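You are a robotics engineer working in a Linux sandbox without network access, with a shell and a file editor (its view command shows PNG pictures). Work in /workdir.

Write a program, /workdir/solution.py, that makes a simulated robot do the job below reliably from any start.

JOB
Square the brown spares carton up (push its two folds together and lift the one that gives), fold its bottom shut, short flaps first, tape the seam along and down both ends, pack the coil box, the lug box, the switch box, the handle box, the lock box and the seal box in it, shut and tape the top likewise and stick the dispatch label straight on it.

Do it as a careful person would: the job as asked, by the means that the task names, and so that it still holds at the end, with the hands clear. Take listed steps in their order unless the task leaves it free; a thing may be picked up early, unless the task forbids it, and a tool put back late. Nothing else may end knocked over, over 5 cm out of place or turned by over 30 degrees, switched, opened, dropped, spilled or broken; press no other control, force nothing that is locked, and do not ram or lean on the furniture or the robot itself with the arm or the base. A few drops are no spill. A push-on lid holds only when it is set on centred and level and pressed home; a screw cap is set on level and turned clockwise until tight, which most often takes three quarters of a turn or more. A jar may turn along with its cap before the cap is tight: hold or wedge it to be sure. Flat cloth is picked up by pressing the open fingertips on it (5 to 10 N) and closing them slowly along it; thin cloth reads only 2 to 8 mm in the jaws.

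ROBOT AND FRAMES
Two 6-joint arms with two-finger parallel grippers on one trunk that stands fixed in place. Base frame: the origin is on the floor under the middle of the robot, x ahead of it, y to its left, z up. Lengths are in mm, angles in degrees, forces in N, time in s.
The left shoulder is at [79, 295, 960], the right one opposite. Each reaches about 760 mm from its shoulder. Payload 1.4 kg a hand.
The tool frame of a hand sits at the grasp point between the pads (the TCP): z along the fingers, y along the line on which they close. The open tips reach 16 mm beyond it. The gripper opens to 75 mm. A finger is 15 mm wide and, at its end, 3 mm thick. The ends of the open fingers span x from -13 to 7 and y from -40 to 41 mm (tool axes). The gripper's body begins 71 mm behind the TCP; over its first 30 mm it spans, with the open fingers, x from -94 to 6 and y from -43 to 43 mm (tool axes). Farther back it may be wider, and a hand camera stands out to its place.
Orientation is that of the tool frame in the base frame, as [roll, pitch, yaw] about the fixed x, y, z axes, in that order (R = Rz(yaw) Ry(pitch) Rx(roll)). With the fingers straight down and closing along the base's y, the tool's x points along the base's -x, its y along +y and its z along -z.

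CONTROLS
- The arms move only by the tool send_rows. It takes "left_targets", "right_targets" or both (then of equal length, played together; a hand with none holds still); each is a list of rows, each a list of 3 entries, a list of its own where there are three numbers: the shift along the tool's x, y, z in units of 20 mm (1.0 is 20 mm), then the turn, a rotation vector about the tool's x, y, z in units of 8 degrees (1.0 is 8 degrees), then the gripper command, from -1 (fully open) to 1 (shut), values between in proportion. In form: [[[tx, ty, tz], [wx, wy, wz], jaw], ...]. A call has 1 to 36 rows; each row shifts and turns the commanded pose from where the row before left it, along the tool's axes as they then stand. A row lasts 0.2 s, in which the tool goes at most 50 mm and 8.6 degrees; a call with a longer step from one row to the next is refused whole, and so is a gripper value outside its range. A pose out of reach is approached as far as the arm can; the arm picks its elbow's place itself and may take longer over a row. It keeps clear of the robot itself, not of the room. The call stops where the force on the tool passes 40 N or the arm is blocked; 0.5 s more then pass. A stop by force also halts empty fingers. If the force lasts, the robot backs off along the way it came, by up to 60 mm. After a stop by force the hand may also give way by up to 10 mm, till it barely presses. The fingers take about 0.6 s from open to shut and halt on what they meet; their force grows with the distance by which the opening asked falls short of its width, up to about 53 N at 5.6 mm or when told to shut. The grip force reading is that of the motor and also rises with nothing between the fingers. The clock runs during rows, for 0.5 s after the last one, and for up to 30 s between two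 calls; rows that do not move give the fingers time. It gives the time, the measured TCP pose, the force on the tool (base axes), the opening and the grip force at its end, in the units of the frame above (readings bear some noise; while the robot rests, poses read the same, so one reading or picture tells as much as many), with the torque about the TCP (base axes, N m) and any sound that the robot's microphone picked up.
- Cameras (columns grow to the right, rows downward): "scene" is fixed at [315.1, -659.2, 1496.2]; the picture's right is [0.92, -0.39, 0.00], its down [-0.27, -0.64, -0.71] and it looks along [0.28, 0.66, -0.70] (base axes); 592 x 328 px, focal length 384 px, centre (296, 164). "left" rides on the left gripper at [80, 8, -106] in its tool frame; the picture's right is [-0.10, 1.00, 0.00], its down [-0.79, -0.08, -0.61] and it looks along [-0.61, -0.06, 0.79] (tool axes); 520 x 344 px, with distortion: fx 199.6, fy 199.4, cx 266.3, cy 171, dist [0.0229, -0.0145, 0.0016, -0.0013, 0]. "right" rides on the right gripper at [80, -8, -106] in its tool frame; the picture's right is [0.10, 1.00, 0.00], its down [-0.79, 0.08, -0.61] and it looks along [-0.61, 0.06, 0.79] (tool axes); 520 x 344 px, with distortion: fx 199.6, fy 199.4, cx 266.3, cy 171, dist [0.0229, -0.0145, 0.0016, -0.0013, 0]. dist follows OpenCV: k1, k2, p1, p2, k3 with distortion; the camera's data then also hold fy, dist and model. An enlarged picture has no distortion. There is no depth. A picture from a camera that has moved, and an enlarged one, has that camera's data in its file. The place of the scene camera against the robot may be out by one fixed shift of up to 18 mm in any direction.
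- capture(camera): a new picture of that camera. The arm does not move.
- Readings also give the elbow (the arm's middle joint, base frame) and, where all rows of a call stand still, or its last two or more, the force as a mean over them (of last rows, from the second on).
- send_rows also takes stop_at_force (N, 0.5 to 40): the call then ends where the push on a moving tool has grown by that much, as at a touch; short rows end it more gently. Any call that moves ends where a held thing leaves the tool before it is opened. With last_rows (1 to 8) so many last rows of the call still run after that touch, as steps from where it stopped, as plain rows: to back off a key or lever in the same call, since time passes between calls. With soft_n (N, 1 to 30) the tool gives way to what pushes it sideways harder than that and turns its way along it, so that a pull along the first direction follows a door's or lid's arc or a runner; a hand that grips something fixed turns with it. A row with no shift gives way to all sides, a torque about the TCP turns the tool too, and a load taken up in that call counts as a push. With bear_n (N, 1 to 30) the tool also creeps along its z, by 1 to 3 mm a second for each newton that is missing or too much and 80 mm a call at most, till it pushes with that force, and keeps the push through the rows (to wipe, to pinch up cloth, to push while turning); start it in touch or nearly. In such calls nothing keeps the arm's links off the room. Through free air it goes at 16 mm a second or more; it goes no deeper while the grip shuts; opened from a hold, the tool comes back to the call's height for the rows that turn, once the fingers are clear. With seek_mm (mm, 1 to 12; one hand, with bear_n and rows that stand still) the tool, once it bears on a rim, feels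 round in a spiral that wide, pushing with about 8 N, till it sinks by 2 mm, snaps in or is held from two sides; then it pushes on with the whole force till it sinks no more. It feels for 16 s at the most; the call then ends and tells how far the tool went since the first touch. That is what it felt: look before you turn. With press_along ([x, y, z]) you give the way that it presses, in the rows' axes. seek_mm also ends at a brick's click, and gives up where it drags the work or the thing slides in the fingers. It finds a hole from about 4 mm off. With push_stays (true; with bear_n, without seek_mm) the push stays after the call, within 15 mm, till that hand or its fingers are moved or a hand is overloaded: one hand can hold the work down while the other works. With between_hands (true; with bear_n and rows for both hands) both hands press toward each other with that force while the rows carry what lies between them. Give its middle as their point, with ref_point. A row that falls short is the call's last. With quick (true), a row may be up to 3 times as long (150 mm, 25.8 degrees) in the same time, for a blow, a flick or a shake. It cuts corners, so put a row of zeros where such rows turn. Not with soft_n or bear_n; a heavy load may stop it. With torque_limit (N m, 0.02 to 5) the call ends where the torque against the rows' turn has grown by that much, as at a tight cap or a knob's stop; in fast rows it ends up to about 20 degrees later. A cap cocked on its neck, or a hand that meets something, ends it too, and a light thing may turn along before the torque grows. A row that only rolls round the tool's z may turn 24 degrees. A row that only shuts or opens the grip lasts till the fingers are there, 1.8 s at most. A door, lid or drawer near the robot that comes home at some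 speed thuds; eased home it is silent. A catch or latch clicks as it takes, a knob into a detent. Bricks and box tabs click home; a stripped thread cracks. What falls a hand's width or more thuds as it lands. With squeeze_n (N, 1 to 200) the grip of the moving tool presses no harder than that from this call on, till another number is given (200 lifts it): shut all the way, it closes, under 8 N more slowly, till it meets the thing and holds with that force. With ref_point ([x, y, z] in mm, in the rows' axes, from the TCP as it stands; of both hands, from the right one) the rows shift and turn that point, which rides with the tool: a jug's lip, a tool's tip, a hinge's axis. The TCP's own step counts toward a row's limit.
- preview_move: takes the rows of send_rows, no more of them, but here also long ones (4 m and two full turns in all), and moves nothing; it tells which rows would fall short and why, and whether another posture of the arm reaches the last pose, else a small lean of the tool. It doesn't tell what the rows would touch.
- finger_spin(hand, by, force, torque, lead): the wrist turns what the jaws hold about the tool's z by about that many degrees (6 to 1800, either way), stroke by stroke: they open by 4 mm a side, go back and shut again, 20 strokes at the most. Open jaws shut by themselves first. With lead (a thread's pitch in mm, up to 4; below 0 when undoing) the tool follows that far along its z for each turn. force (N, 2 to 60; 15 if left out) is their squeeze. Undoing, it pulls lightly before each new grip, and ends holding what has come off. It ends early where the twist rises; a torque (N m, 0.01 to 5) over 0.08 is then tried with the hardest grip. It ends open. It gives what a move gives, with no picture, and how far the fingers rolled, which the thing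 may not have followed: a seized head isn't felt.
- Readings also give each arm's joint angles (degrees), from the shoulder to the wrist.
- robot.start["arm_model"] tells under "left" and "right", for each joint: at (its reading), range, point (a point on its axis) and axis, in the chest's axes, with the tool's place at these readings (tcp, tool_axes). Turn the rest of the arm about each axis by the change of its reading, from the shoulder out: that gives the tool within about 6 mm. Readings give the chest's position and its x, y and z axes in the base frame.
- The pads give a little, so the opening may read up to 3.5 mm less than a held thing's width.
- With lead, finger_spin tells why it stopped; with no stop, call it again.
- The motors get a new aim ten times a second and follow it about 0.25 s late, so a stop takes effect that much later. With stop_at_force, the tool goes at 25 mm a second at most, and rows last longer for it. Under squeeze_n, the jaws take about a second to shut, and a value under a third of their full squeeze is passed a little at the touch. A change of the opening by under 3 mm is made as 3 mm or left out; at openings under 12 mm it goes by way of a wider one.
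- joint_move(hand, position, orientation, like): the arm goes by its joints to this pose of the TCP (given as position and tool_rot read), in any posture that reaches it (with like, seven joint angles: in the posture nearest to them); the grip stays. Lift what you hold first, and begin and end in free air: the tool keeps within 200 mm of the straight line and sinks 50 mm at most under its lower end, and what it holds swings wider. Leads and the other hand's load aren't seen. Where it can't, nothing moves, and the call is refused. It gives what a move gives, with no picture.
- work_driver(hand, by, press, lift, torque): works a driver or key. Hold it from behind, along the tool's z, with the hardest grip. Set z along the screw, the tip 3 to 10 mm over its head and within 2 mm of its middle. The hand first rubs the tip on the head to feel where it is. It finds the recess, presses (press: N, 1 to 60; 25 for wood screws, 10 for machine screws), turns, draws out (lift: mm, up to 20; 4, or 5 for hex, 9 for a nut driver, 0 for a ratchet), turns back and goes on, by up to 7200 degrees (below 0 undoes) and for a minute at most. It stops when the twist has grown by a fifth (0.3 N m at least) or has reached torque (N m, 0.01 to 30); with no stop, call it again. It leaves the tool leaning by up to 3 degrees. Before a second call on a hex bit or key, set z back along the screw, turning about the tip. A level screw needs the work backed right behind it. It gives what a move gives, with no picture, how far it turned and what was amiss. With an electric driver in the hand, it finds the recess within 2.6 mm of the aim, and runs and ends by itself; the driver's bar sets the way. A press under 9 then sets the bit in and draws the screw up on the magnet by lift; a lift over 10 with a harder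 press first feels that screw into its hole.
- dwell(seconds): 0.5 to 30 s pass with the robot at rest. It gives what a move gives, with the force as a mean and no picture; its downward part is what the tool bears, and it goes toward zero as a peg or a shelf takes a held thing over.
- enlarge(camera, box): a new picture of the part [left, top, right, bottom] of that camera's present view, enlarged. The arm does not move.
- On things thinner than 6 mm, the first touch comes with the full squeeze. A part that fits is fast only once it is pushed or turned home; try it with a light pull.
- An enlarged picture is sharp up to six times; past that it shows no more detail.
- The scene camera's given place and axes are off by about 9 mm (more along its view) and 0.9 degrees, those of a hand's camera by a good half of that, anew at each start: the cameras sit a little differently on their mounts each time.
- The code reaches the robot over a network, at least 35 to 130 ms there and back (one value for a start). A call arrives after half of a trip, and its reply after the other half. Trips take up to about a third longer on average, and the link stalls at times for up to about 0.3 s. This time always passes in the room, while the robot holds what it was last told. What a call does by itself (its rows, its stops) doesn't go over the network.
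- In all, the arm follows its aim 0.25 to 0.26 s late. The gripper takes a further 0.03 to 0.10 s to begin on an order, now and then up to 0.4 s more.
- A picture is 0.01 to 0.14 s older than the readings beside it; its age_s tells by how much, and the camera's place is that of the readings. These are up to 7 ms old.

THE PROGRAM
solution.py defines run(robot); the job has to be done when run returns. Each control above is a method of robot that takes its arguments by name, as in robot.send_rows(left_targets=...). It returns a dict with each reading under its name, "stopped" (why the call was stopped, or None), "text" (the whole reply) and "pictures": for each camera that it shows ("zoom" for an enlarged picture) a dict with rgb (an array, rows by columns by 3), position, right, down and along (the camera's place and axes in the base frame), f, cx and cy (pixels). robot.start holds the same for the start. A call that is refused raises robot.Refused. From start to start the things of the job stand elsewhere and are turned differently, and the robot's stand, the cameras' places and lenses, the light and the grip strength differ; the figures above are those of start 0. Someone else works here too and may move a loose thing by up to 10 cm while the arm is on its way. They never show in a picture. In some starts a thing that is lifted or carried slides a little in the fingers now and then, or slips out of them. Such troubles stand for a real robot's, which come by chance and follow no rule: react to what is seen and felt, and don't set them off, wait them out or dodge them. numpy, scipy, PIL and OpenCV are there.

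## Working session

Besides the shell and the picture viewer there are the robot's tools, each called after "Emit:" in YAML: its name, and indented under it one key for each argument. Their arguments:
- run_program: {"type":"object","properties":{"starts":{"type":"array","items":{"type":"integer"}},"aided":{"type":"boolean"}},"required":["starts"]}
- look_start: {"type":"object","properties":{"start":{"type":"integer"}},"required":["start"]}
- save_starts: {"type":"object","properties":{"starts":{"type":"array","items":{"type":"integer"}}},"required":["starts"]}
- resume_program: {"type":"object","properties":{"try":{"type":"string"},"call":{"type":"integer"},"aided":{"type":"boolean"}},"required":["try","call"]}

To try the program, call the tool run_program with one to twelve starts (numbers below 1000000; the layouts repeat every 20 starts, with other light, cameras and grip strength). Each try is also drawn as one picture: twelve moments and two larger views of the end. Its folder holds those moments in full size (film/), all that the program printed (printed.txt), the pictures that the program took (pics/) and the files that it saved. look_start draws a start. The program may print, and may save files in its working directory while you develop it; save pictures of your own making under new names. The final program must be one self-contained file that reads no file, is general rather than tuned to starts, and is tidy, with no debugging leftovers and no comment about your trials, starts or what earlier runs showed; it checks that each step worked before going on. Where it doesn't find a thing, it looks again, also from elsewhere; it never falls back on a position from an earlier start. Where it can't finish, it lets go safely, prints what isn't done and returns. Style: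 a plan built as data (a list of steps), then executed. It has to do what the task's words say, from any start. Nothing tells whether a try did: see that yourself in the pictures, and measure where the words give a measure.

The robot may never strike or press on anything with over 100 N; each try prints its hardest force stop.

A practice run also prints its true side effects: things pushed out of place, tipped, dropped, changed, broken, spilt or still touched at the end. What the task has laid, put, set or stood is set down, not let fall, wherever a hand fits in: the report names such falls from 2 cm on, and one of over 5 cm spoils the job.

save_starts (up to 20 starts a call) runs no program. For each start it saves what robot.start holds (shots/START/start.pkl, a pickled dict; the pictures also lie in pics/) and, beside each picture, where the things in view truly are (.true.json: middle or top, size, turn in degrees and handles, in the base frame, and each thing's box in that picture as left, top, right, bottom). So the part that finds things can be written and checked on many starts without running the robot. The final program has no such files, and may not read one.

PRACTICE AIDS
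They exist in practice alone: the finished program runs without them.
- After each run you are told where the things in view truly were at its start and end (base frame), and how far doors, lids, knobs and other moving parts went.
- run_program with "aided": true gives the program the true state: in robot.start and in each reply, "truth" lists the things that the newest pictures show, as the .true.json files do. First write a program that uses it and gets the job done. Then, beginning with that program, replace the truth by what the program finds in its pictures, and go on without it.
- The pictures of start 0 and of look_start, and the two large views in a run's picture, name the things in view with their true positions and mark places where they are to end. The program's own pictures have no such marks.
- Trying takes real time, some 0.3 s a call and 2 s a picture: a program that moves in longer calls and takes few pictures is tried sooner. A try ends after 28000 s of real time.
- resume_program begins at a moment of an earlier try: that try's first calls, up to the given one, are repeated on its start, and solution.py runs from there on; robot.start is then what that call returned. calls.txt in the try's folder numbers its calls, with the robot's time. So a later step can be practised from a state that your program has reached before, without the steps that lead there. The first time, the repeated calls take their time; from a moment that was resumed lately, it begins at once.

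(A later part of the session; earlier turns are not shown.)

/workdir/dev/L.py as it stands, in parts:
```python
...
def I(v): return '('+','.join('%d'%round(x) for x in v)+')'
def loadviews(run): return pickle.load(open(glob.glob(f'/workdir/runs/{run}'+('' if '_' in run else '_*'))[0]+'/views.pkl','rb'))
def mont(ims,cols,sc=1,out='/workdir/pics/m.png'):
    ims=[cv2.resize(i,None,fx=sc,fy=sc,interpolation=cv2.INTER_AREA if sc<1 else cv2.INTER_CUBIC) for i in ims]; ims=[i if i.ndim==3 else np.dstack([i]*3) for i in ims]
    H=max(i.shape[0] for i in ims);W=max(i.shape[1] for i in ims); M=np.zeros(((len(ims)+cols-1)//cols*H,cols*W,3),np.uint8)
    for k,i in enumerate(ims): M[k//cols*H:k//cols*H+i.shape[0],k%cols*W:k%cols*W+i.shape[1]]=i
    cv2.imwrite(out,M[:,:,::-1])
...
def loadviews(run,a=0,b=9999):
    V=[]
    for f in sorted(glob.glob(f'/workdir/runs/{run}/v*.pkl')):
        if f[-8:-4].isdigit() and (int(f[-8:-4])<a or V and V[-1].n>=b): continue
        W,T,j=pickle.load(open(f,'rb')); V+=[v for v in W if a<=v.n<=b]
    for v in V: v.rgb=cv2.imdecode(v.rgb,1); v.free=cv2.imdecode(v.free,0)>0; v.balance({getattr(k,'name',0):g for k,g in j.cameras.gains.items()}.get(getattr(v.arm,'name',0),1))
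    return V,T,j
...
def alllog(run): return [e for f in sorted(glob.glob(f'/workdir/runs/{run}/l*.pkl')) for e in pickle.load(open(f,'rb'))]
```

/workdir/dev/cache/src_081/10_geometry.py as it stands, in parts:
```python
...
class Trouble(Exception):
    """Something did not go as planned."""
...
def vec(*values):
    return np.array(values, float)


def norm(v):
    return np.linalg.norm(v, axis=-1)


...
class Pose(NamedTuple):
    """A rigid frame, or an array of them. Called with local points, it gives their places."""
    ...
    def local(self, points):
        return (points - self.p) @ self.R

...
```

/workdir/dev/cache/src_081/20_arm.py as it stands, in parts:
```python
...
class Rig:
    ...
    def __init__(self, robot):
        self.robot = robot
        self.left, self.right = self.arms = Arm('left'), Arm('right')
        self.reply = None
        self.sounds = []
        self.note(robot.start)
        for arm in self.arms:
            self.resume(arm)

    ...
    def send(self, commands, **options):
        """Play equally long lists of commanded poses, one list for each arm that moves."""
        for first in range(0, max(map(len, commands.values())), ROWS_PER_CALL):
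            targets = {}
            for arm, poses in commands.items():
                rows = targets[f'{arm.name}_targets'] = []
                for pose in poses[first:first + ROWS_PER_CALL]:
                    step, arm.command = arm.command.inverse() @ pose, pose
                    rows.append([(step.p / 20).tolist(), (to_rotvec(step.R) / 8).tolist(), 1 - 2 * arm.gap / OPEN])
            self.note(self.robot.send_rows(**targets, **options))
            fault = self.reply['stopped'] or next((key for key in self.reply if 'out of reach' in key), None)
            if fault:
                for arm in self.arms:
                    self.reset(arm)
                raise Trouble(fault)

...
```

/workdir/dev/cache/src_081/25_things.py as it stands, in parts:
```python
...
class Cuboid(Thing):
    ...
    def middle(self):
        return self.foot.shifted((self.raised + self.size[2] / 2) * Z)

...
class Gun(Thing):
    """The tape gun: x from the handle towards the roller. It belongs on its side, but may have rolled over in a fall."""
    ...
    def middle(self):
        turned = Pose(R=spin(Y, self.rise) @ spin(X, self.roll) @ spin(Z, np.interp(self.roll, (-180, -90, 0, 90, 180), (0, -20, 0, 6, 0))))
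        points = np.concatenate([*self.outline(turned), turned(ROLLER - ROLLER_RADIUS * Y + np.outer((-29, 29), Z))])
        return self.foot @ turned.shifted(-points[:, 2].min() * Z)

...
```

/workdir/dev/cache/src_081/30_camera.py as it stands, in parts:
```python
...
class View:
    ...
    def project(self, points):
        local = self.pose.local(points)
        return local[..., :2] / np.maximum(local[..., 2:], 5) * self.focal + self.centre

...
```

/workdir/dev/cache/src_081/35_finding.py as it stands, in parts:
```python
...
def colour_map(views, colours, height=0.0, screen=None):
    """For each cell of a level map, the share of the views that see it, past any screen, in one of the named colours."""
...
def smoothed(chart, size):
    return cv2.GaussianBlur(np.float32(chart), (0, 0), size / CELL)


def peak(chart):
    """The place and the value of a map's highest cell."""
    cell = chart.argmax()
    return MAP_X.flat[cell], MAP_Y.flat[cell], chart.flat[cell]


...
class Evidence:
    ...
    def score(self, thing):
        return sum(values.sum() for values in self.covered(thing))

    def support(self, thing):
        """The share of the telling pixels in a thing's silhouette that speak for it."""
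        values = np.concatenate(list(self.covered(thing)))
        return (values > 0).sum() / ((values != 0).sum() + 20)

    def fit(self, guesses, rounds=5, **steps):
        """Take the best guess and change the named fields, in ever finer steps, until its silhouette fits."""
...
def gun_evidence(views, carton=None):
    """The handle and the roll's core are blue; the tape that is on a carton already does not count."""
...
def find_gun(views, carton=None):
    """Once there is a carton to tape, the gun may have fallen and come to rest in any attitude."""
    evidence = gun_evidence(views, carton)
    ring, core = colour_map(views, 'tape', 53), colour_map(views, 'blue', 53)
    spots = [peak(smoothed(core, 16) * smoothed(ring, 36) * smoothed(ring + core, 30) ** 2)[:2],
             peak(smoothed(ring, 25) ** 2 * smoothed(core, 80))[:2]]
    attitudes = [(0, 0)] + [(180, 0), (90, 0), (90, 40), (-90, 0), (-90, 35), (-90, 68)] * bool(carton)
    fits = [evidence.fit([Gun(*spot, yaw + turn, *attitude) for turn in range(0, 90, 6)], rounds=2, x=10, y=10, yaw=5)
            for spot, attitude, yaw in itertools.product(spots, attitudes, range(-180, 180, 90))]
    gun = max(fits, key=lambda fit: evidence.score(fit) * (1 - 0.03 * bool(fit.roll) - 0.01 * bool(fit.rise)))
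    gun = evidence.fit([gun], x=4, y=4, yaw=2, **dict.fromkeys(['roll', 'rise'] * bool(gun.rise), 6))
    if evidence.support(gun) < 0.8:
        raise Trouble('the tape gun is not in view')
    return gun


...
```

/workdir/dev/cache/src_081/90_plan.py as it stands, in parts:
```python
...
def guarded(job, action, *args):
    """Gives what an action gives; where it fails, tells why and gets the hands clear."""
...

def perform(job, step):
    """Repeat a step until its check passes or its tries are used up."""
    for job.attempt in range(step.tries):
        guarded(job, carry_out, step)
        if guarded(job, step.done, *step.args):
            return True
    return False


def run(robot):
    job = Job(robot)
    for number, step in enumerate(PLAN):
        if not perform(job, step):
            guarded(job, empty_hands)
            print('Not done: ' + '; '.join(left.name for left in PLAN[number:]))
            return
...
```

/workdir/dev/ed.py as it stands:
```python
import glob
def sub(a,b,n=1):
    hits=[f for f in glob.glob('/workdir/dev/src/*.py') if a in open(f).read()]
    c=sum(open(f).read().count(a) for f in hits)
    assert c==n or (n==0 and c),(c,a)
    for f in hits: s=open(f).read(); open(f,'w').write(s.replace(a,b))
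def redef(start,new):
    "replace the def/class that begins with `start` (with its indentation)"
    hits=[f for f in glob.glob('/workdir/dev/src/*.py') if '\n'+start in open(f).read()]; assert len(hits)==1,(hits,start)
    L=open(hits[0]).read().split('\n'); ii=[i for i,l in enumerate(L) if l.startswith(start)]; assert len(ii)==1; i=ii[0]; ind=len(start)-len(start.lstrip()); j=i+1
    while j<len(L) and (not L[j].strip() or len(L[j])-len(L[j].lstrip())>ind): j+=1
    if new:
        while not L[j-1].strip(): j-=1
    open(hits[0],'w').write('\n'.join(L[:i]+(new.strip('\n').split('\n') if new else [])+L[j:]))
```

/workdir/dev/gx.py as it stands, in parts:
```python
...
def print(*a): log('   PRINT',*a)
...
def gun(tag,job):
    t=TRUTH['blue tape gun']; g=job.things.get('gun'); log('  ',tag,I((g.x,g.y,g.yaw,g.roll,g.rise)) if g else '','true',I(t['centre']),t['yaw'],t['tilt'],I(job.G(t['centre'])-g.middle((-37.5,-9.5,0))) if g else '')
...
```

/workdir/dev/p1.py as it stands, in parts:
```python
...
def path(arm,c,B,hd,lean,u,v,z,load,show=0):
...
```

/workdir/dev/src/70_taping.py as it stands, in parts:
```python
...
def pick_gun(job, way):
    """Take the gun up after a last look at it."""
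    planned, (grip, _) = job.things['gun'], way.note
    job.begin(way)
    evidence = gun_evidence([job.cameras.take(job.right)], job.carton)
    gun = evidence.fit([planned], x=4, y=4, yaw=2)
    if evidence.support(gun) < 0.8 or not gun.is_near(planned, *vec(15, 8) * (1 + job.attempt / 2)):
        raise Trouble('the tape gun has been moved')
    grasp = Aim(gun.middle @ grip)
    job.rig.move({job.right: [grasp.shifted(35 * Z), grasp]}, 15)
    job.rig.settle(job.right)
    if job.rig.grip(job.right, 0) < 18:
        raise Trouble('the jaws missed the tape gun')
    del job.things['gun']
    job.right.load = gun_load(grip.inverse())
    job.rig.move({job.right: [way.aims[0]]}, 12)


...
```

```bash
cd /workdir/dev; grep -B0 -A3 "left the tool" ../runs/08[1]*/log.txt | grep EXC | grep -v box | sed 's/Trouble.*one.)//' | cut -c9-170; grep -h "!!.*left the tool" ../runs/081_start{53,56}/log.txt | cut -c1-70; cat > y_.py <<'E'
exec(open('L.py').read())
def gunlog(run,a,b):
    for n,k,r,T in alllog(run):
        if a<=n<=b and k=='send_rows':
            g=T.get('blue tape gun'); P=Pose(vec(*r['right_position']),Rotation.from_euler('xyz',r['right_tool_rot'],degrees=True).as_matrix())
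            print(n,r['t'],I(r['right_position']),I(r['right_ft_force']),r['right_finger_gap'],r['right_finger_force'],(I(g['centre']),I(P.local(vec(*g['centre']))),g['yaw'],g['tilt']) if g else '',r.get('heard') or '')
gunlog('081_start62',916,929); gunlog('081_start53',1031,1045)
E
python3 y_.py; sed -n '/^def gunlog/,/heard/p' y_.py >> L.py
```

```text
081_start47/log.txt:   EXC act  #327 ['lay_gun_down', 'put_gun', 'swing', 'swing', 'send']
081_start47/log.txt:   EXC done  #959 ['taped', 'see_carton', 'rest', 'swing', 'swing', 'send']
081_start53/log.txt:   EXC act  #327 ['tape', 'begin', 'swing', 'swing', 'send']
081_start53/log.txt:   EXC act  #386 ['tape', 'fetch_gun', 'rest', 'swing', 'swing', 'send']
081_start53/log.txt:   EXC act  #1043 ['tape', 'begin', 'swing', 'swing', 'send']
081_start53/log.txt:   EXC act  #1099 ['tape', 'fetch_gun', 'rest', 'swing', 'swing', 'send']
081_start56/log.txt:   EXC done  #1050 ['taped', 'see_carton', 'rest', 'swing', 'swing', 'send']
081_start56/log.txt:   EXC act  #1068 ['tape', 'fetch_gun', 'shift_gun', 'pick_gun', 'move', 'send']
081_start56/log.txt:   EXC act  #1096 ['tape', 'fetch_gun', 'shift_gun', 'put_gun', 'swing', 'swing', 'send']
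081_start62/log.txt:   EXC act  #927 ['tape', 'begin', 'swing', 'swing', 'send']
  !! 47 98.3 {'stopped': 'stopped in row 4 (left hand): the held thing
  !! 325 626.5 {'stopped': 'stopped in row 6 (right hand): the held th
  !! 384 720.0 {'stopped': 'stopped in row 32 (right hand): the held t
  !! 1041 1782.4 {'stopped': 'stopped in row 4 (right hand): the held 
  !! 1097 1877.8 {'stopped': 'stopped in row 5 (right hand): the held 
  !! 92 166.3 {'stopped': 'stopped in row 4 (right hand): the held thi
  !! 114 194.3 {'stopped': 'stopped in row 4 (right hand): the held th
  !! 883 1407.2 {'stopped': 'stopped in row 6 (left hand): the held th
  !! 1048 1717.7 {'stopped': 'stopped in row 17 (right hand): the held
  !! 1066 1751.4 {'stopped': 'stopped in row 6 (right hand): the held 
  !! 1094 1798.9 {'stopped': 'stopped in row 32 (right hand): the held
916 1544.2 (472,-525,1031) (1,0,-3) 21.8 54.9 ('(457,-536,981)', '(50,-19,5)', -28.0, 91) snap
921 1549.5 (638,-322,948) (-1,-1,-4) 21.8 54.9 ('(658,-369,936)', '(49,-18,8)', -72.0, 62) 
923 1553.2 (475,-523,1030) (2,-1,-4) 21.8 54.7 ('(460,-534,979)', '(51,-19,6)', -22.0, 91) 
925 1556.5 (517,-454,1107) (-1,-1,-1) 0.0 42.8 ('(442,-596,789)', '(320,-156,2)', 76.0, 90) 
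928 1559.2 (520,-455,1146) (-1,0,-1) 0.0 42.1 ('(442,-596,789)', '(357,-156,-42)', 76.0, 90) 
929 1562.4 (212,-295,1094) (0,0,-1) 0.0 42.4  
1031 1762.2 (637,-263,1014) (0,0,-4) 21.7 52.3 ('(635,-270,951)', '(58,-25,8)', 143.0, 91) 
1032 1765.8 (383,-524,1050) (1,0,-4) 21.7 51.5 ('(371,-529,979)', '(71,-14,8)', -112.0, 90) snap
1037 1773.0 (588,-391,982) (0,0,-4) 21.7 51.8 ('(632,-431,962)', '(61,-9,12)', -37.0, 87) 
1039 1779.0 (385,-526,1054) (1,0,-4) 21.7 51.5 ('(373,-531,983)', '(71,-14,7)', -16.0, 91) 
1041 1782.4 (452,-437,1145) (-1,0,-1) 0.0 33.2 ('(328,-621,789)', '(356,-217,-47)', 65.0, 90) 
1044 1785.0 (451,-438,1181) (0,0,-1) 0.0 32.9 ('(328,-621,789)', '(381,-220,-96)', 65.0, 90) 
1045 1788.6 (226,-300,1102) (0,0,1) 0.0 33.3 ('(328,-621,789)', '(209,-268,310)', 65.0, 90) 
```

```bash
cd /workdir/dev; cat > y_.py <<'E'
exec(open('L.py').read())
gunlog('081_start56',1046,1049); gunlog('081_start56',1062,1067); gunlog('081_start56',1089,1097)
V,T,j=loadviews('081_start56',1111,1119); t=T['blue tape gun']; print(t,j.edge,j.things.get('gun'))
ims=[]
for v in V:
    im=v.rgb.copy(); cv2.circle(im,tuple(map(int,v.project(j.G(t['centre'])))),5,(255,0,255),2); ims.append(im)
mont(ims,3,.8)
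E
python3 y_.py
```

```text
1046 1710.6 (470,-160,1083) (0,0,-4) 21.8 53.0 ('(481,-164,1011)', '(66,-23,20)', 137.0, 92) 
1047 1713.8 (470,-160,1083) (0,1,-5) 21.8 53.3 ('(481,-164,1011)', '(66,-23,21)', 137.0, 92) 
1048 1717.7 (466,-445,1103) (1,0,0) 0.0 40.7 ('(463,-574,790)', '(307,-119,78)', 80.0, 89) snap, thud
1063 1747.6 (464,-546,843) (-1,0,1) 74.8 0.0 ('(461,-574,789)', '(28,0,54)', 81.0, 90) 
1064 1748.4 (464,-547,840) (-1,0,0) 74.8 0.1 ('(461,-574,789)', '(28,1,51)', 81.0, 90) 
1065 1749.8 (466,-547,840) (0,-1,2) 54.0 52.7 ('(461,-574,790)', '(28,3,50)', 81.0, 91) 
1066 1751.4 (469,-552,909) (3,0,0) 0.0 36.2 ('(450,-570,789)', '(20,26,119)', 80.0, 90) 
1090 1787.5 (454,-545,842) (0,0,0) 75.0 0.0 ('(450,-570,789)', '(26,2,53)', 80.0, 90) 
1091 1788.3 (454,-544,840) (1,-1,0) 75.0 0.0 ('(450,-570,789)', '(27,2,51)', 80.0, 90) 
1092 1789.7 (455,-544,839) (0,0,1) 53.8 52.9 ('(450,-570,790)', '(26,3,48)', 80.0, 91) 
1093 1791.6 (453,-542,903) (0,1,-4) 53.8 53.2 ('(446,-569,853)', '(29,4,50)', 80.0, 89) 
1094 1798.9 (498,-583,931) (-1,0,0) 0.0 41.5 ('(572,-511,790)', '(46,-77,149)', -88.0, 88) 
1097 1802.9 (473,-589,996) (-1,1,0) 0.0 40.9 ('(573,-511,789)', '(36,-127,204)', -87.0, 90) 
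{'name': 'blue tape gun', 'centre': [573.0, -511.0, 789.0], 'size': [307.0, 125.0, 58.0], 'yaw': -87.0, 'tilt': 90, 'foot_top_z': [676.0, 903.0], 'handles': [[569.0, -417.0, 772.0]]} 296.0 None
```

View /workdir/pics/m.png

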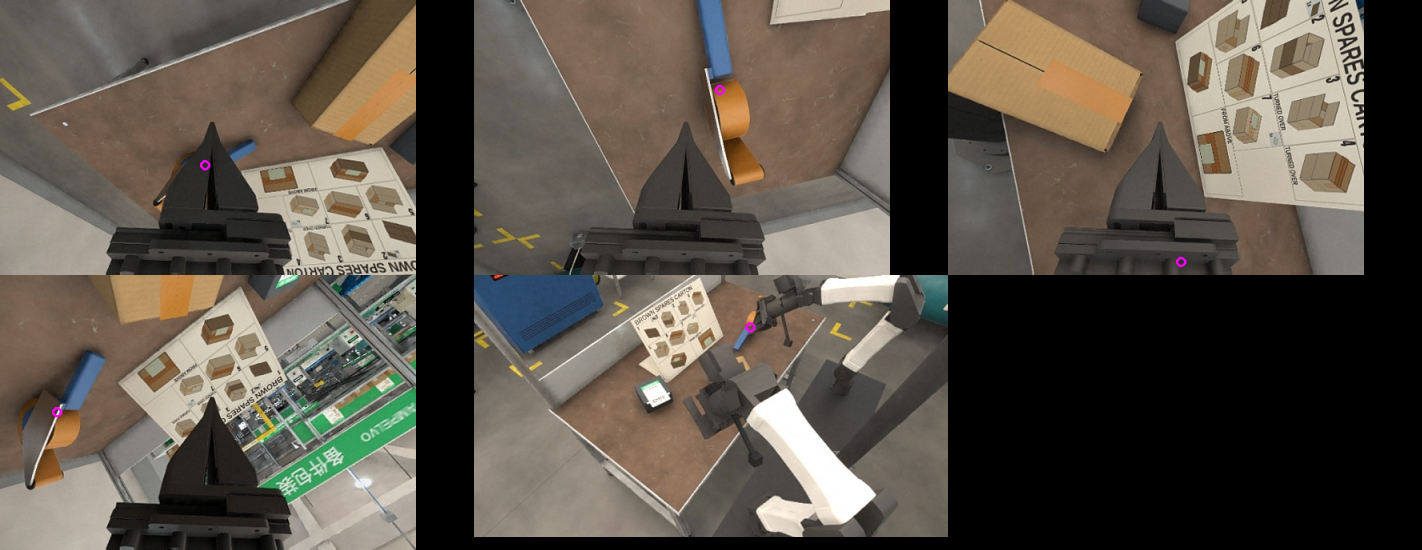

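```bash
cd /workdir/dev; cat > gset.py <<'E'
exec(open('L.py').read())
def cases(runs):
    for run in runs:
        Lg=alllog(run); G={}; g=None
        for n,k,r,T in Lg: g=T.get('blue tape gun',g); G[n]=g
        ks={n:k for n,k,r,T in Lg}
        for n in ks:
            if n>45 and [ks.get(n-i) for i in range(9)]==['capture']+['capture','send_rows']*4:
                V,T,j=loadviews(run,n-7,n)
                if all(v.arm and v.arm.name=='right' for v in V[:4]) and not V[4].arm: yield run,n,V,G[n],j
if sys.argv[0]=='gset.py':
  for run,n,V,t,j in cases([os.path.basename(d) for a in sys.argv[1:] for d in sorted(glob.glob(f'../runs/{a}*'))]):
    t0=time.time()
    try:
        g=find_gun(V,j.carton); e=norm(j.G(t['handles'][0])-g.middle((-131,-27,0))),norm(j.G(t['centre'])-g.middle((-37.5,-9.5,0))); s='%s e%s s%.2f'%(I((g.x,g.y,g.yaw,g.roll,g.rise)),I(e),gun_evidence(V).support(g))
    except Trouble as e: s=str(e)
    print(run[9:],n,s,'%.0fs'%(time.time()-t0))
E
python3 gset.py 081; cat > y_.py <<'E'
exec(open('L.py').read())
V,T,j=loadviews('081_start56',1111,1119); ev=gun_evidence(V,j.carton)
ring, core = colour_map(V, 'tape', 53), colour_map(V, 'blue', 53)
print(peak(smoothed(core, 16) * smoothed(ring, 36) * smoothed(ring + core, 30) ** 2),peak(smoothed(ring, 25) ** 2 * smoothed(core, 80)))
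g=ev.fit([Gun(573,-550,-87,-90)],x=4,y=4,yaw=2); print(g,ev.score(g),ev.support(g))
E
python3 y_.py
```

```text
47 337 (493,-488,135,-90,0) e(3,1) s0.96 4s
47 346 (493,-487,-225,-90,0) e(2,1) s0.96 4s
47 368 (508,-509,72,-90,0) e(2,2) s0.95 4s
47 377 (507,-509,72,-90,0) e(2,1) s0.94 4s
47 399 (469,-550,-66,0,0) e(2,2) s0.93 4s
47 408 (469,-550,-66,0,0) e(2,2) s0.93 4s
47 432 (510,-520,32,0,0) e(1,1) s0.94 3s
47 968 (341,-591,60,-90,0) e(2,1) s0.97 3s
47 990 (470,-550,-67,0,0) e(3,2) s0.94 4s
47 1016 (510,-518,32,0,0) e(0,2) s0.94 3s
53 349 (566,-592,51,0,0) e(5,4) s0.94 4s
53 374 (560,-567,29,0,0) e(4,3) s0.93 4s
53 408 (438,-545,88,-90,0) e(3,3) s0.95 3s
53 436 (528,-562,-100,0,0) e(1,3) s0.93 3s
53 1065 (334,-587,66,-90,0) e(3,2) s0.92 3s
53 1089 (510,-566,-97,0,0) e(1,3) s0.93 4s
53 1122 (510,-571,-122,0,0) e(4,5) s0.92 4s
53 1147 (548,-559,32,0,0) e(4,2) s0.95 4s
56 1059 (458,-543,79,-90,0) e(2,3) s0.97 3s
56 1086 (446,-540,79,-90,0) e(2,2) s0.97 3s
56 1119 the tape gun is not in view 4s
56 1141 the tape gun is not in view 4s
56 1163 the tape gun is not in view 4s
62 949 (448,-560,75,-90,0) e(2,2) s0.97 4s
62 971 (489,-579,-96,0,0) e(2,5) s0.93 4s
(np.float64(566.0), np.float64(-492.0), np.float32(0.0066623017)) (np.float64(586.0), np.float64(-544.0), np.float32(0.010847894))
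Gun(x=np.float64(567.0), y=np.float64(-563.0), yaw=np.float64(-87.0), roll=-90, rise=0.0) 9626.0 0.7983229813664596
```

```bash
cd /workdir/dev; cat > y_.py <<'E'
from ed import *
sub("""    if evidence.support(gun) < 0.8:
        raise Trouble('the tape gun is not in view')""","""    if evidence.support(gun) < (0.68 if gun.roll else 0.8):    # its side plate may hide the roll
        raise Trouble('the tape gun is not in view')""")
sub("if evidence.support(gun) < 0.8 or not gun.is_near","if evidence.support(gun) < 0.8 - 0.1 * job.attempt or not gun.is_near")
sub("""        self.sounds = []
""","""        self.sounds = []
        self.losses = 0    # how often something has slipped out of a hand
""")
sub("""            if fault:
""","""            if fault:
                self.losses += 'left the tool' in fault
""")
redef("def perform(",'''
def perform(job, step):
    """Repeat a step until its check passes or its tries are used up; a few more are granted where things slip."""
    job.attempt, spare = 0, 6
    while job.attempt < step.tries:
        losses = job.rig.losses
        guarded(job, carry_out, step)
        if guarded(job, step.done, *step.args):
            return True
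        if job.rig.losses > losses and spare:
            spare -= 1
        else:
            job.attempt += 1
    return False
''')
E
python3 y_.py; grep -n "attempt" src/*.py | cut -c5-170 | grep -v "^90\|^70\|^40"; sed -n 135,352p src/60_carton.py;  sed -n '/^== 4/,/AGAIN/p' ../runs/081_start49/log.txt | cut -c1-200
```

```text
60_carton.py:94:    beyond = replace(goal, yaw=goal.yaw + (0.8 if job.attempt else 0.3) * np.clip(wrap(goal.yaw - carton.yaw), -8, 8))
60_carton.py:104:    return is_at_station(job, 'opening', 25, 6 + job.attempt)
60_carton.py:140:    if job.attempt and job.carton.corner < 9 and not flat_in_place(job):
60_carton.py:143:    pair = needed(job.choose_pair(opening_ways(job, min(25 + 3 * job.attempt, 32)), ['carton']), 'reach both folds')
60_carton.py:324:    led_through = min(job.carton.left, job.carton.right) > 83 - 2 * job.attempt
60_carton.py:332:    if job.attempt and max(job.carton.front, job.carton.back) < 25:
75_packing.py:44:    if job.attempt > 1:
75_packing.py:52:    put_box(job, way, 9 + 3 * job.attempt)
        aims += [Aim.at(tip, R, -push * along, part) for tip, (_, push) in zip(tips, stages)]
        yield Way(job.right, aims, cost=lean / 100)


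def open_up(job):
    if job.attempt and job.carton.corner < 9 and not flat_in_place(job):
        slide_flat(job)
        see_carton(job)
    pair = needed(job.choose_pair(opening_ways(job, min(25 + 3 * job.attempt, 32)), ['carton']), 'reach both folds')
    job.begin(*pair)
    job.follow(pair, 1, speed=9)
    job.rig.wait(CREASE_TIME)
    left, right = (way.aims for way in pair)
    aside = right[-3].relaxed().shifted(60 * job.carton.foot.R[:, 0])
    job.rig.move({job.right: [right[-2], right[-3].relaxed(), aside], job.left: [left[2], left[2], left[0]]}, 12)
    job.things['carton'] = job.carton.bent(60)


def opened(job):
    return see_carton(job, [job.carton.bent(corner) for corner in (2, 20, 40, 80)], corner=8).corner > 38


def bending_ways(job, angles):
    """Ways to lay the side of the right fingers on the raised fold and lead the walls through some angles."""
    carton, along = job.carton, job.carton.foot.R[:, 0]
    pivot = carton.foot((LENGTH / 2 - WIDTH / 2 * cos(carton.corner) + 2, 0, BOARD + 2))
    folds = [pivot + WIDTH * (cos(angle) * along + sin(angle) * Z) for angle in angles]
    pushes = np.interp(angles, (50, 90, 115, 140), (4, 1.5, 0, -1.5))
    for toe in (0, 15, 30):
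        R, side = fingers(carton.yaw + toe, 38, 90), vec(-5, 9, -6)
        aims = [Aim.at(fold, R, -5 * Z - push * along, side) for fold, push in zip(folds, pushes)]
        first, last = aims[0].relaxed(), aims[-1].relaxed()
        yield Way(job.right, [first.shifted(25 * (along + Z)), first, *aims[:-1], last, last.shifted(30 * (along + Z))],
                  cost=toe / 100)


def overbend(job):
    """Lean the walls past upright, so that they spring back square."""
    carton = job.carton
    wedge = job.choose(wedge_ways(job, [2]), ['carton']) if carton.corner < 75 else None
    if wedge:
        job.begin(wedge)
        job.follow([wedge], 1)
    angles = [*np.linspace(carton.corner, 92, 3), 115, job.wall_bend, 115, 90]
    scenes = [carton.bent(angle).blocks() for angle in angles[:1] * 2 + angles + angles[-1:]]
    way = needed(job.choose(bending_ways(job, angles), ['carton'], scenes), 'reach the top of the carton')
    job.begin(way)
    job.follow([way], 1, 5, speed=9)
    job.things['carton'] = carton.bent(90)
    if wedge:
        job.follow([wedge], 0, 1)
        job.rest(job.left)
    job.follow([way], 5, 7, speed=9)
    job.rig.wait(CREASE_TIME)
    job.follow([way], 7, speed=9)


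def square(job):
    short = 90 - see_carton(job, corner=6).corner
    job.wall_bend = min(job.wall_bend + short, 152)
    return abs(short) < 4


# ---------------------------------------------------------------------------------- turning and folding the carton

def carry_ways(job, poses, hold):
    """Ways to squeeze the carton between the edges of two fingertips, either side of `hold`, and take it through poses."""
    lifts = [ZERO] + [job.carton_weight / 2 * Z] * (len(poses) - 2) + [ZERO]
    squeeze = 11 if job.carton.is_rigid else 5
    for arm, phase, lean, flip in itertools.product(job.arms, range(0, 360, 4), (20, 28, 33, 38, 46, 55), (0, 180)):
        own, spot = spin(X, phase) @ spin(Y, arm.side * lean) @ spin(Z, 90 + flip), hold - arm.side * (LENGTH / 2 + BOARD) * X
        aims = [Aim.against(pose(spot), pose.R @ own, arm.side * pose.R[:, 0], squeeze, lift) for pose, lift in zip(poses, lifts)]
        first, last = aims[0].relaxed(), aims[-1].relaxed()
        before, after = (-arm.side * pose.R[:, 0] for pose in (poses[0], poses[-1]))
        yield Way(arm, [first.shifted(25 * before), first, *aims, last, last.shifted(25 * after)], cost=abs(38 - lean) / 100)


def carry(job, end, settle=0):
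    """Carry the carton just above the table till its middle has the pose `end`.

    It does the last `settle` degrees of a tilt by itself as it is set down. For a tilt it is held at its centre
    of mass, and otherwise higher up, so that it hangs level.
    """
    carton = job.carton
    start, turned = carton.middle, end @ Pose(R=spin(X, settle))
    aloft = [start.towards(turned, share) for share in np.linspace(0, 1, 6)]
    lows = [min(block.corners()[:, 2].min() for block in carton.blocks(pose)) for pose in aloft]
    aloft = [pose.shifted((TABLE + 18 - low) * Z) for pose, low in zip(aloft, lows)]
    scenes = [carton.blocks(pose) for pose in [start] * 3 + aloft + [end] * 3]
    ways = carry_ways(job, [start, *aloft, turned], carton.centre_of_mass if settle else 20 * start.R[2])
    pair = needed(job.choose_pair(ways, ['carton'], scenes), 'take the carton by its ends')
    job.begin(*pair)
    job.follow(pair, 1, 3, speed=10)
    shifts = job.rig.track({way.arm: way.aims[3:-3] for way in pair}, 10, squeezing=True) * (1, 1, 0)
    job.rig.move({way.arm: [way.arm.shifted_in_reach(aim, shift) for aim in way.aims[-3:]]
                  for way, shift in zip(pair, shifts)}, 10)


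def tip_over(job):
    """Turn the side that faces the robot up."""
    goal = at_station(job, 'turning').tipped()
    carry(job, goal.middle @ Pose(R=spin(X, 180 * goal.lying)), settle=12)
    job.things['carton'] = goal


def bottom_up(job):
    return not see_carton(job, [job.carton.tipped()]).lying


def top_in_front(job):
    return see_carried(job).lower == 90


def top_up(job):
    return top_in_front(job) and not job.carton.lying


def at_station(job, station):
    place = job.stations[station]
    return job.carton.moved_to(place.x, place.y, place.yaw)


def lift_over(job, station):
    goal = at_station(job, station)
    carry(job, goal.middle)
    job.things['carton'] = goal


def arrived(job, station):
    see_carried(job, [at_station(job, other) for other in STATIONS])
    return is_at_station(job, station, 20, 7)


class Push(NamedTuple):
    """A fingertip's push on a flap: the flap's angle, the distance from its crease, and the force."""
    angle: float
    reach: float
    force: np.ndarray


def turning_pushes(carton, name, angle, torque):
    """Pushes that fold a flap over. They lag behind its turn, so as not to drive the fingertip down to the crease."""
    angles = np.linspace(getattr(carton, name), angle, 6)
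    reaches, lags = np.interp(angles, (30, 90), (63, 55)), np.interp(angles, (30, 90), (20, 0))
    forces = 1000 * torque / reaches * (angles > angles[0]) * (0.6 if angles[0] > 30 else 1)
    return [Push(each, reach, force * carton.flap(name, each - lag).R[:, 1])
            for each, reach, lag, force in zip(angles, reaches, lags, forces)]


def fold_ways(job, arm, name, pushes):
    """Ways for a fingertip to give a flap some pushes."""
    upright = job.carton.flap(name, 0).R
    flaps = [job.carton.flap(name, push.angle) for push in pushes]
    for toe, lean, roll, straighten in itertools.product(range(-75, 76, 25), (25, 38, 50, 62), range(-90, 91, 45), (0, 28)):
        start, aims = fingers(atan(upright[1, 1], upright[0, 1]) + toe, lean, roll), []
        for flap, push in zip(flaps, pushes):
            R = spin(upright[:, 0], -straighten * (push.angle / pushes[-1].angle) ** 3) @ start
            aims.append(Aim.against(flap((0, -BOARD / 2, push.reach)), R, flap.R[:, 1], drag=push.force))
        yield Way(arm, [aims[0].shifted(-25 * flaps[0].R[:, 1])] + aims, cost=abs(toe) / 300 + abs(lean - 50) / 200, note=name)


def fold(job, **pushes):
    """Give two opposite flaps their pushes, and hold the last ones till the creases have set."""
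    carton, rig = job.carton, job.rig
    scenes = [replace(carton, **{name: push.angle for name, push in zip(pushes, stage)}).blocks()
              for stage in zip(*pushes.values())]
    ways = [way for name in pushes
            for way in fold_ways(job, job.left if name in ('left', 'back') else job.right, name, pushes[name])]
    pair = needed(job.choose_pair(ways, ['carton'], scenes[:1] + scenes), 'reach the flaps')
    job.begin(*pair)
    rig.track({way.arm: way.aims[1:] + way.aims[-1:] for way in pair}, 7)
    rig.wait(CREASE_TIME)
    paths = {}
    for arm, aims, _, _, name in pair:
        angle = pushes[name][-1].angle
        wanted, felt = (atan(*carton.flap(name, 0).local(pose(TIP))[1:]) for pose in (aims[-1].pose, arm.pose))
        job.update_carton(**{name: SPRING_BACK * (angle + felt - wanted)})
        back = [aim.relaxed() for aim, push in zip(aims[1:], pushes[name]) if angle / 2 < push.angle < angle][::-1]
        paths[arm] = back + [back[-1].shifted(-45 * back[-1].pose.R[:, 2])]
    rig.move(paths, 9)


def fold_short(job):
    job.update_carton(**dict.fromkeys(('left', 'right'), min(job.carton.left, job.carton.right, 70)))
    fold(job, **{name: turning_pushes(job.carton, name, 146, 0.27) for name in ('left', 'right')})


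def short_folded(job):
    """Whether the short flaps lie low enough not to catch the long ones, which is felt better than seen."""
    led_through = min(job.carton.left, job.carton.right) > 83 - 2 * job.attempt
    log('   felt',job.carton.left,job.carton.right)
    carton = see_carton(job, [replace(job.carton, left=10), replace(job.carton, right=10)], left=20, right=20)
    return led_through and min(carton.left, carton.right) > 45


def fold_long(job):
    """Fold one flap while a fingertip low on the other backs the carton up; then hold it down and fold the other."""
    if job.attempt and max(job.carton.front, job.carton.back) < 25:
        job.update_carton(left=50, right=50)
        fold_short(job)
        see_carton(job)
    job.update_carton(left=88, right=88, front=min(job.carton.front, 55), back=min(job.carton.back, 55))
    first, second = ('back', 'front') if job.carton.back > job.carton.front + 15 else ('front', 'back')
    leading, following = (turning_pushes(job.carton, name, 90, 0.42) for name in (first, second))
    waiting = [Push(following[0].angle, np.interp(push.angle, (50, 90), (42, 63)), -0.8 * push.force * (1, 1, 0))
               for push in leading]
    holding = [leading[-1]._replace(force=-13 * Z - 0.7 * push.force * (1, 1, 0)) for push in following]
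    fold(job, **{first: leading + holding, second: waiting + following})


def long_folded(job):
    guesses = [replace(job.carton, front=front, back=back) for front, back in ((5, 54), (54, 5), (5, 5))]
    carton = see_carton(job, guesses, front=16, back=16)
    return min(carton.front, carton.back) > 42


== 4 push the folds together  #125
    wait #131 l(363,-46,754) e(-2,-3,1) F(0,4,6) g0 r(368,-256,878) e(1,9,-1) F(0,-2,0) g0 lw=103 c(371,-170,743) -90 1
   seen (371,-213,-89) corner 53 lying (0,0,0,0) | true lw=52 c(371,-170,742) -90 0
CHECKPOINT 138  MB 260 t 261.8
== 5 square the carton up  #138
  !! 148 283.9 {'stopped': 'stopped in row 11 (right hand): the force on the tool passed its limit at 40 N (the readings are from after the stop); the commanded pose is now the measured one'}
   reset left  dt 0.8 moved (0,0,0) F (-1,0,0) (1,-1,-1) 
   reset right  dt 0.9 moved (0,-1,1) F (1,0,1) (0,0,1) 
   EXC act Trouble('stopped in row 11 (right hand): the force on the tool passed its limit at 40 N (the readings are from after the stop); the commanded pose is  #150 ['overbend', 'follow', 'move', 's
   PRINT Trouble: stopped in row 11 (right hand): the force on the tool passed its limit at 40 N (the readings are from after the stop); the commanded pose is now the measured one
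   seen (368,-191,-88) corner 63 lying (0,0,0,0) | true rw=62 c(369,-158,742) -89 0
   NOT OK
== 5 square the carton up AGAIN 1 #156
```

```bash
cd /workdir/dev; ls; wc -l src/*; ls /workdir; ls /workdir/tries 2>/dev/null | tail -15
```

```text
L.py
b.py
ba0.py
ba1.py
body.py
cache
dry.py
dry2.py
e1.py
e10.py
e11.py
e12.py
e13.py
e14.py
e15.py
e16.py
e2.py
e3.py
e4.py
e5.py
e6.py
e7.py
e8.py
e9.py
ed.py
f1.py
feas.py
fmap.py
g1.py
g2.py
g3.py
gdry.py
go.py
gset.py
gx.py
kin.py
lay.py
lg
lib0.py
mk.sh
mont.py
mv.py
o1
o2
ortho0.py
p1.py
p2.py
s1.py
sm
src
t1.py
t2.py
t3.py
t4.py
t_.py
tail.py
why.py
x_.py
y_.py
z_.py
   146 src/10_geometry.py
   350 src/20_arm.py
   204 src/25_things.py
   149 src/30_camera.py
   183 src/35_finding.py
   144 src/37_calibration.py
   239 src/40_job.py
   202 src/50_boxes.py
   350 src/60_carton.py
   297 src/70_taping.py
    80 src/75_packing.py
   140 src/80_label.py
   123 src/90_plan.py
  2607 total
dev
log.pkl
pics
runs
shots
solution.py
start0
```

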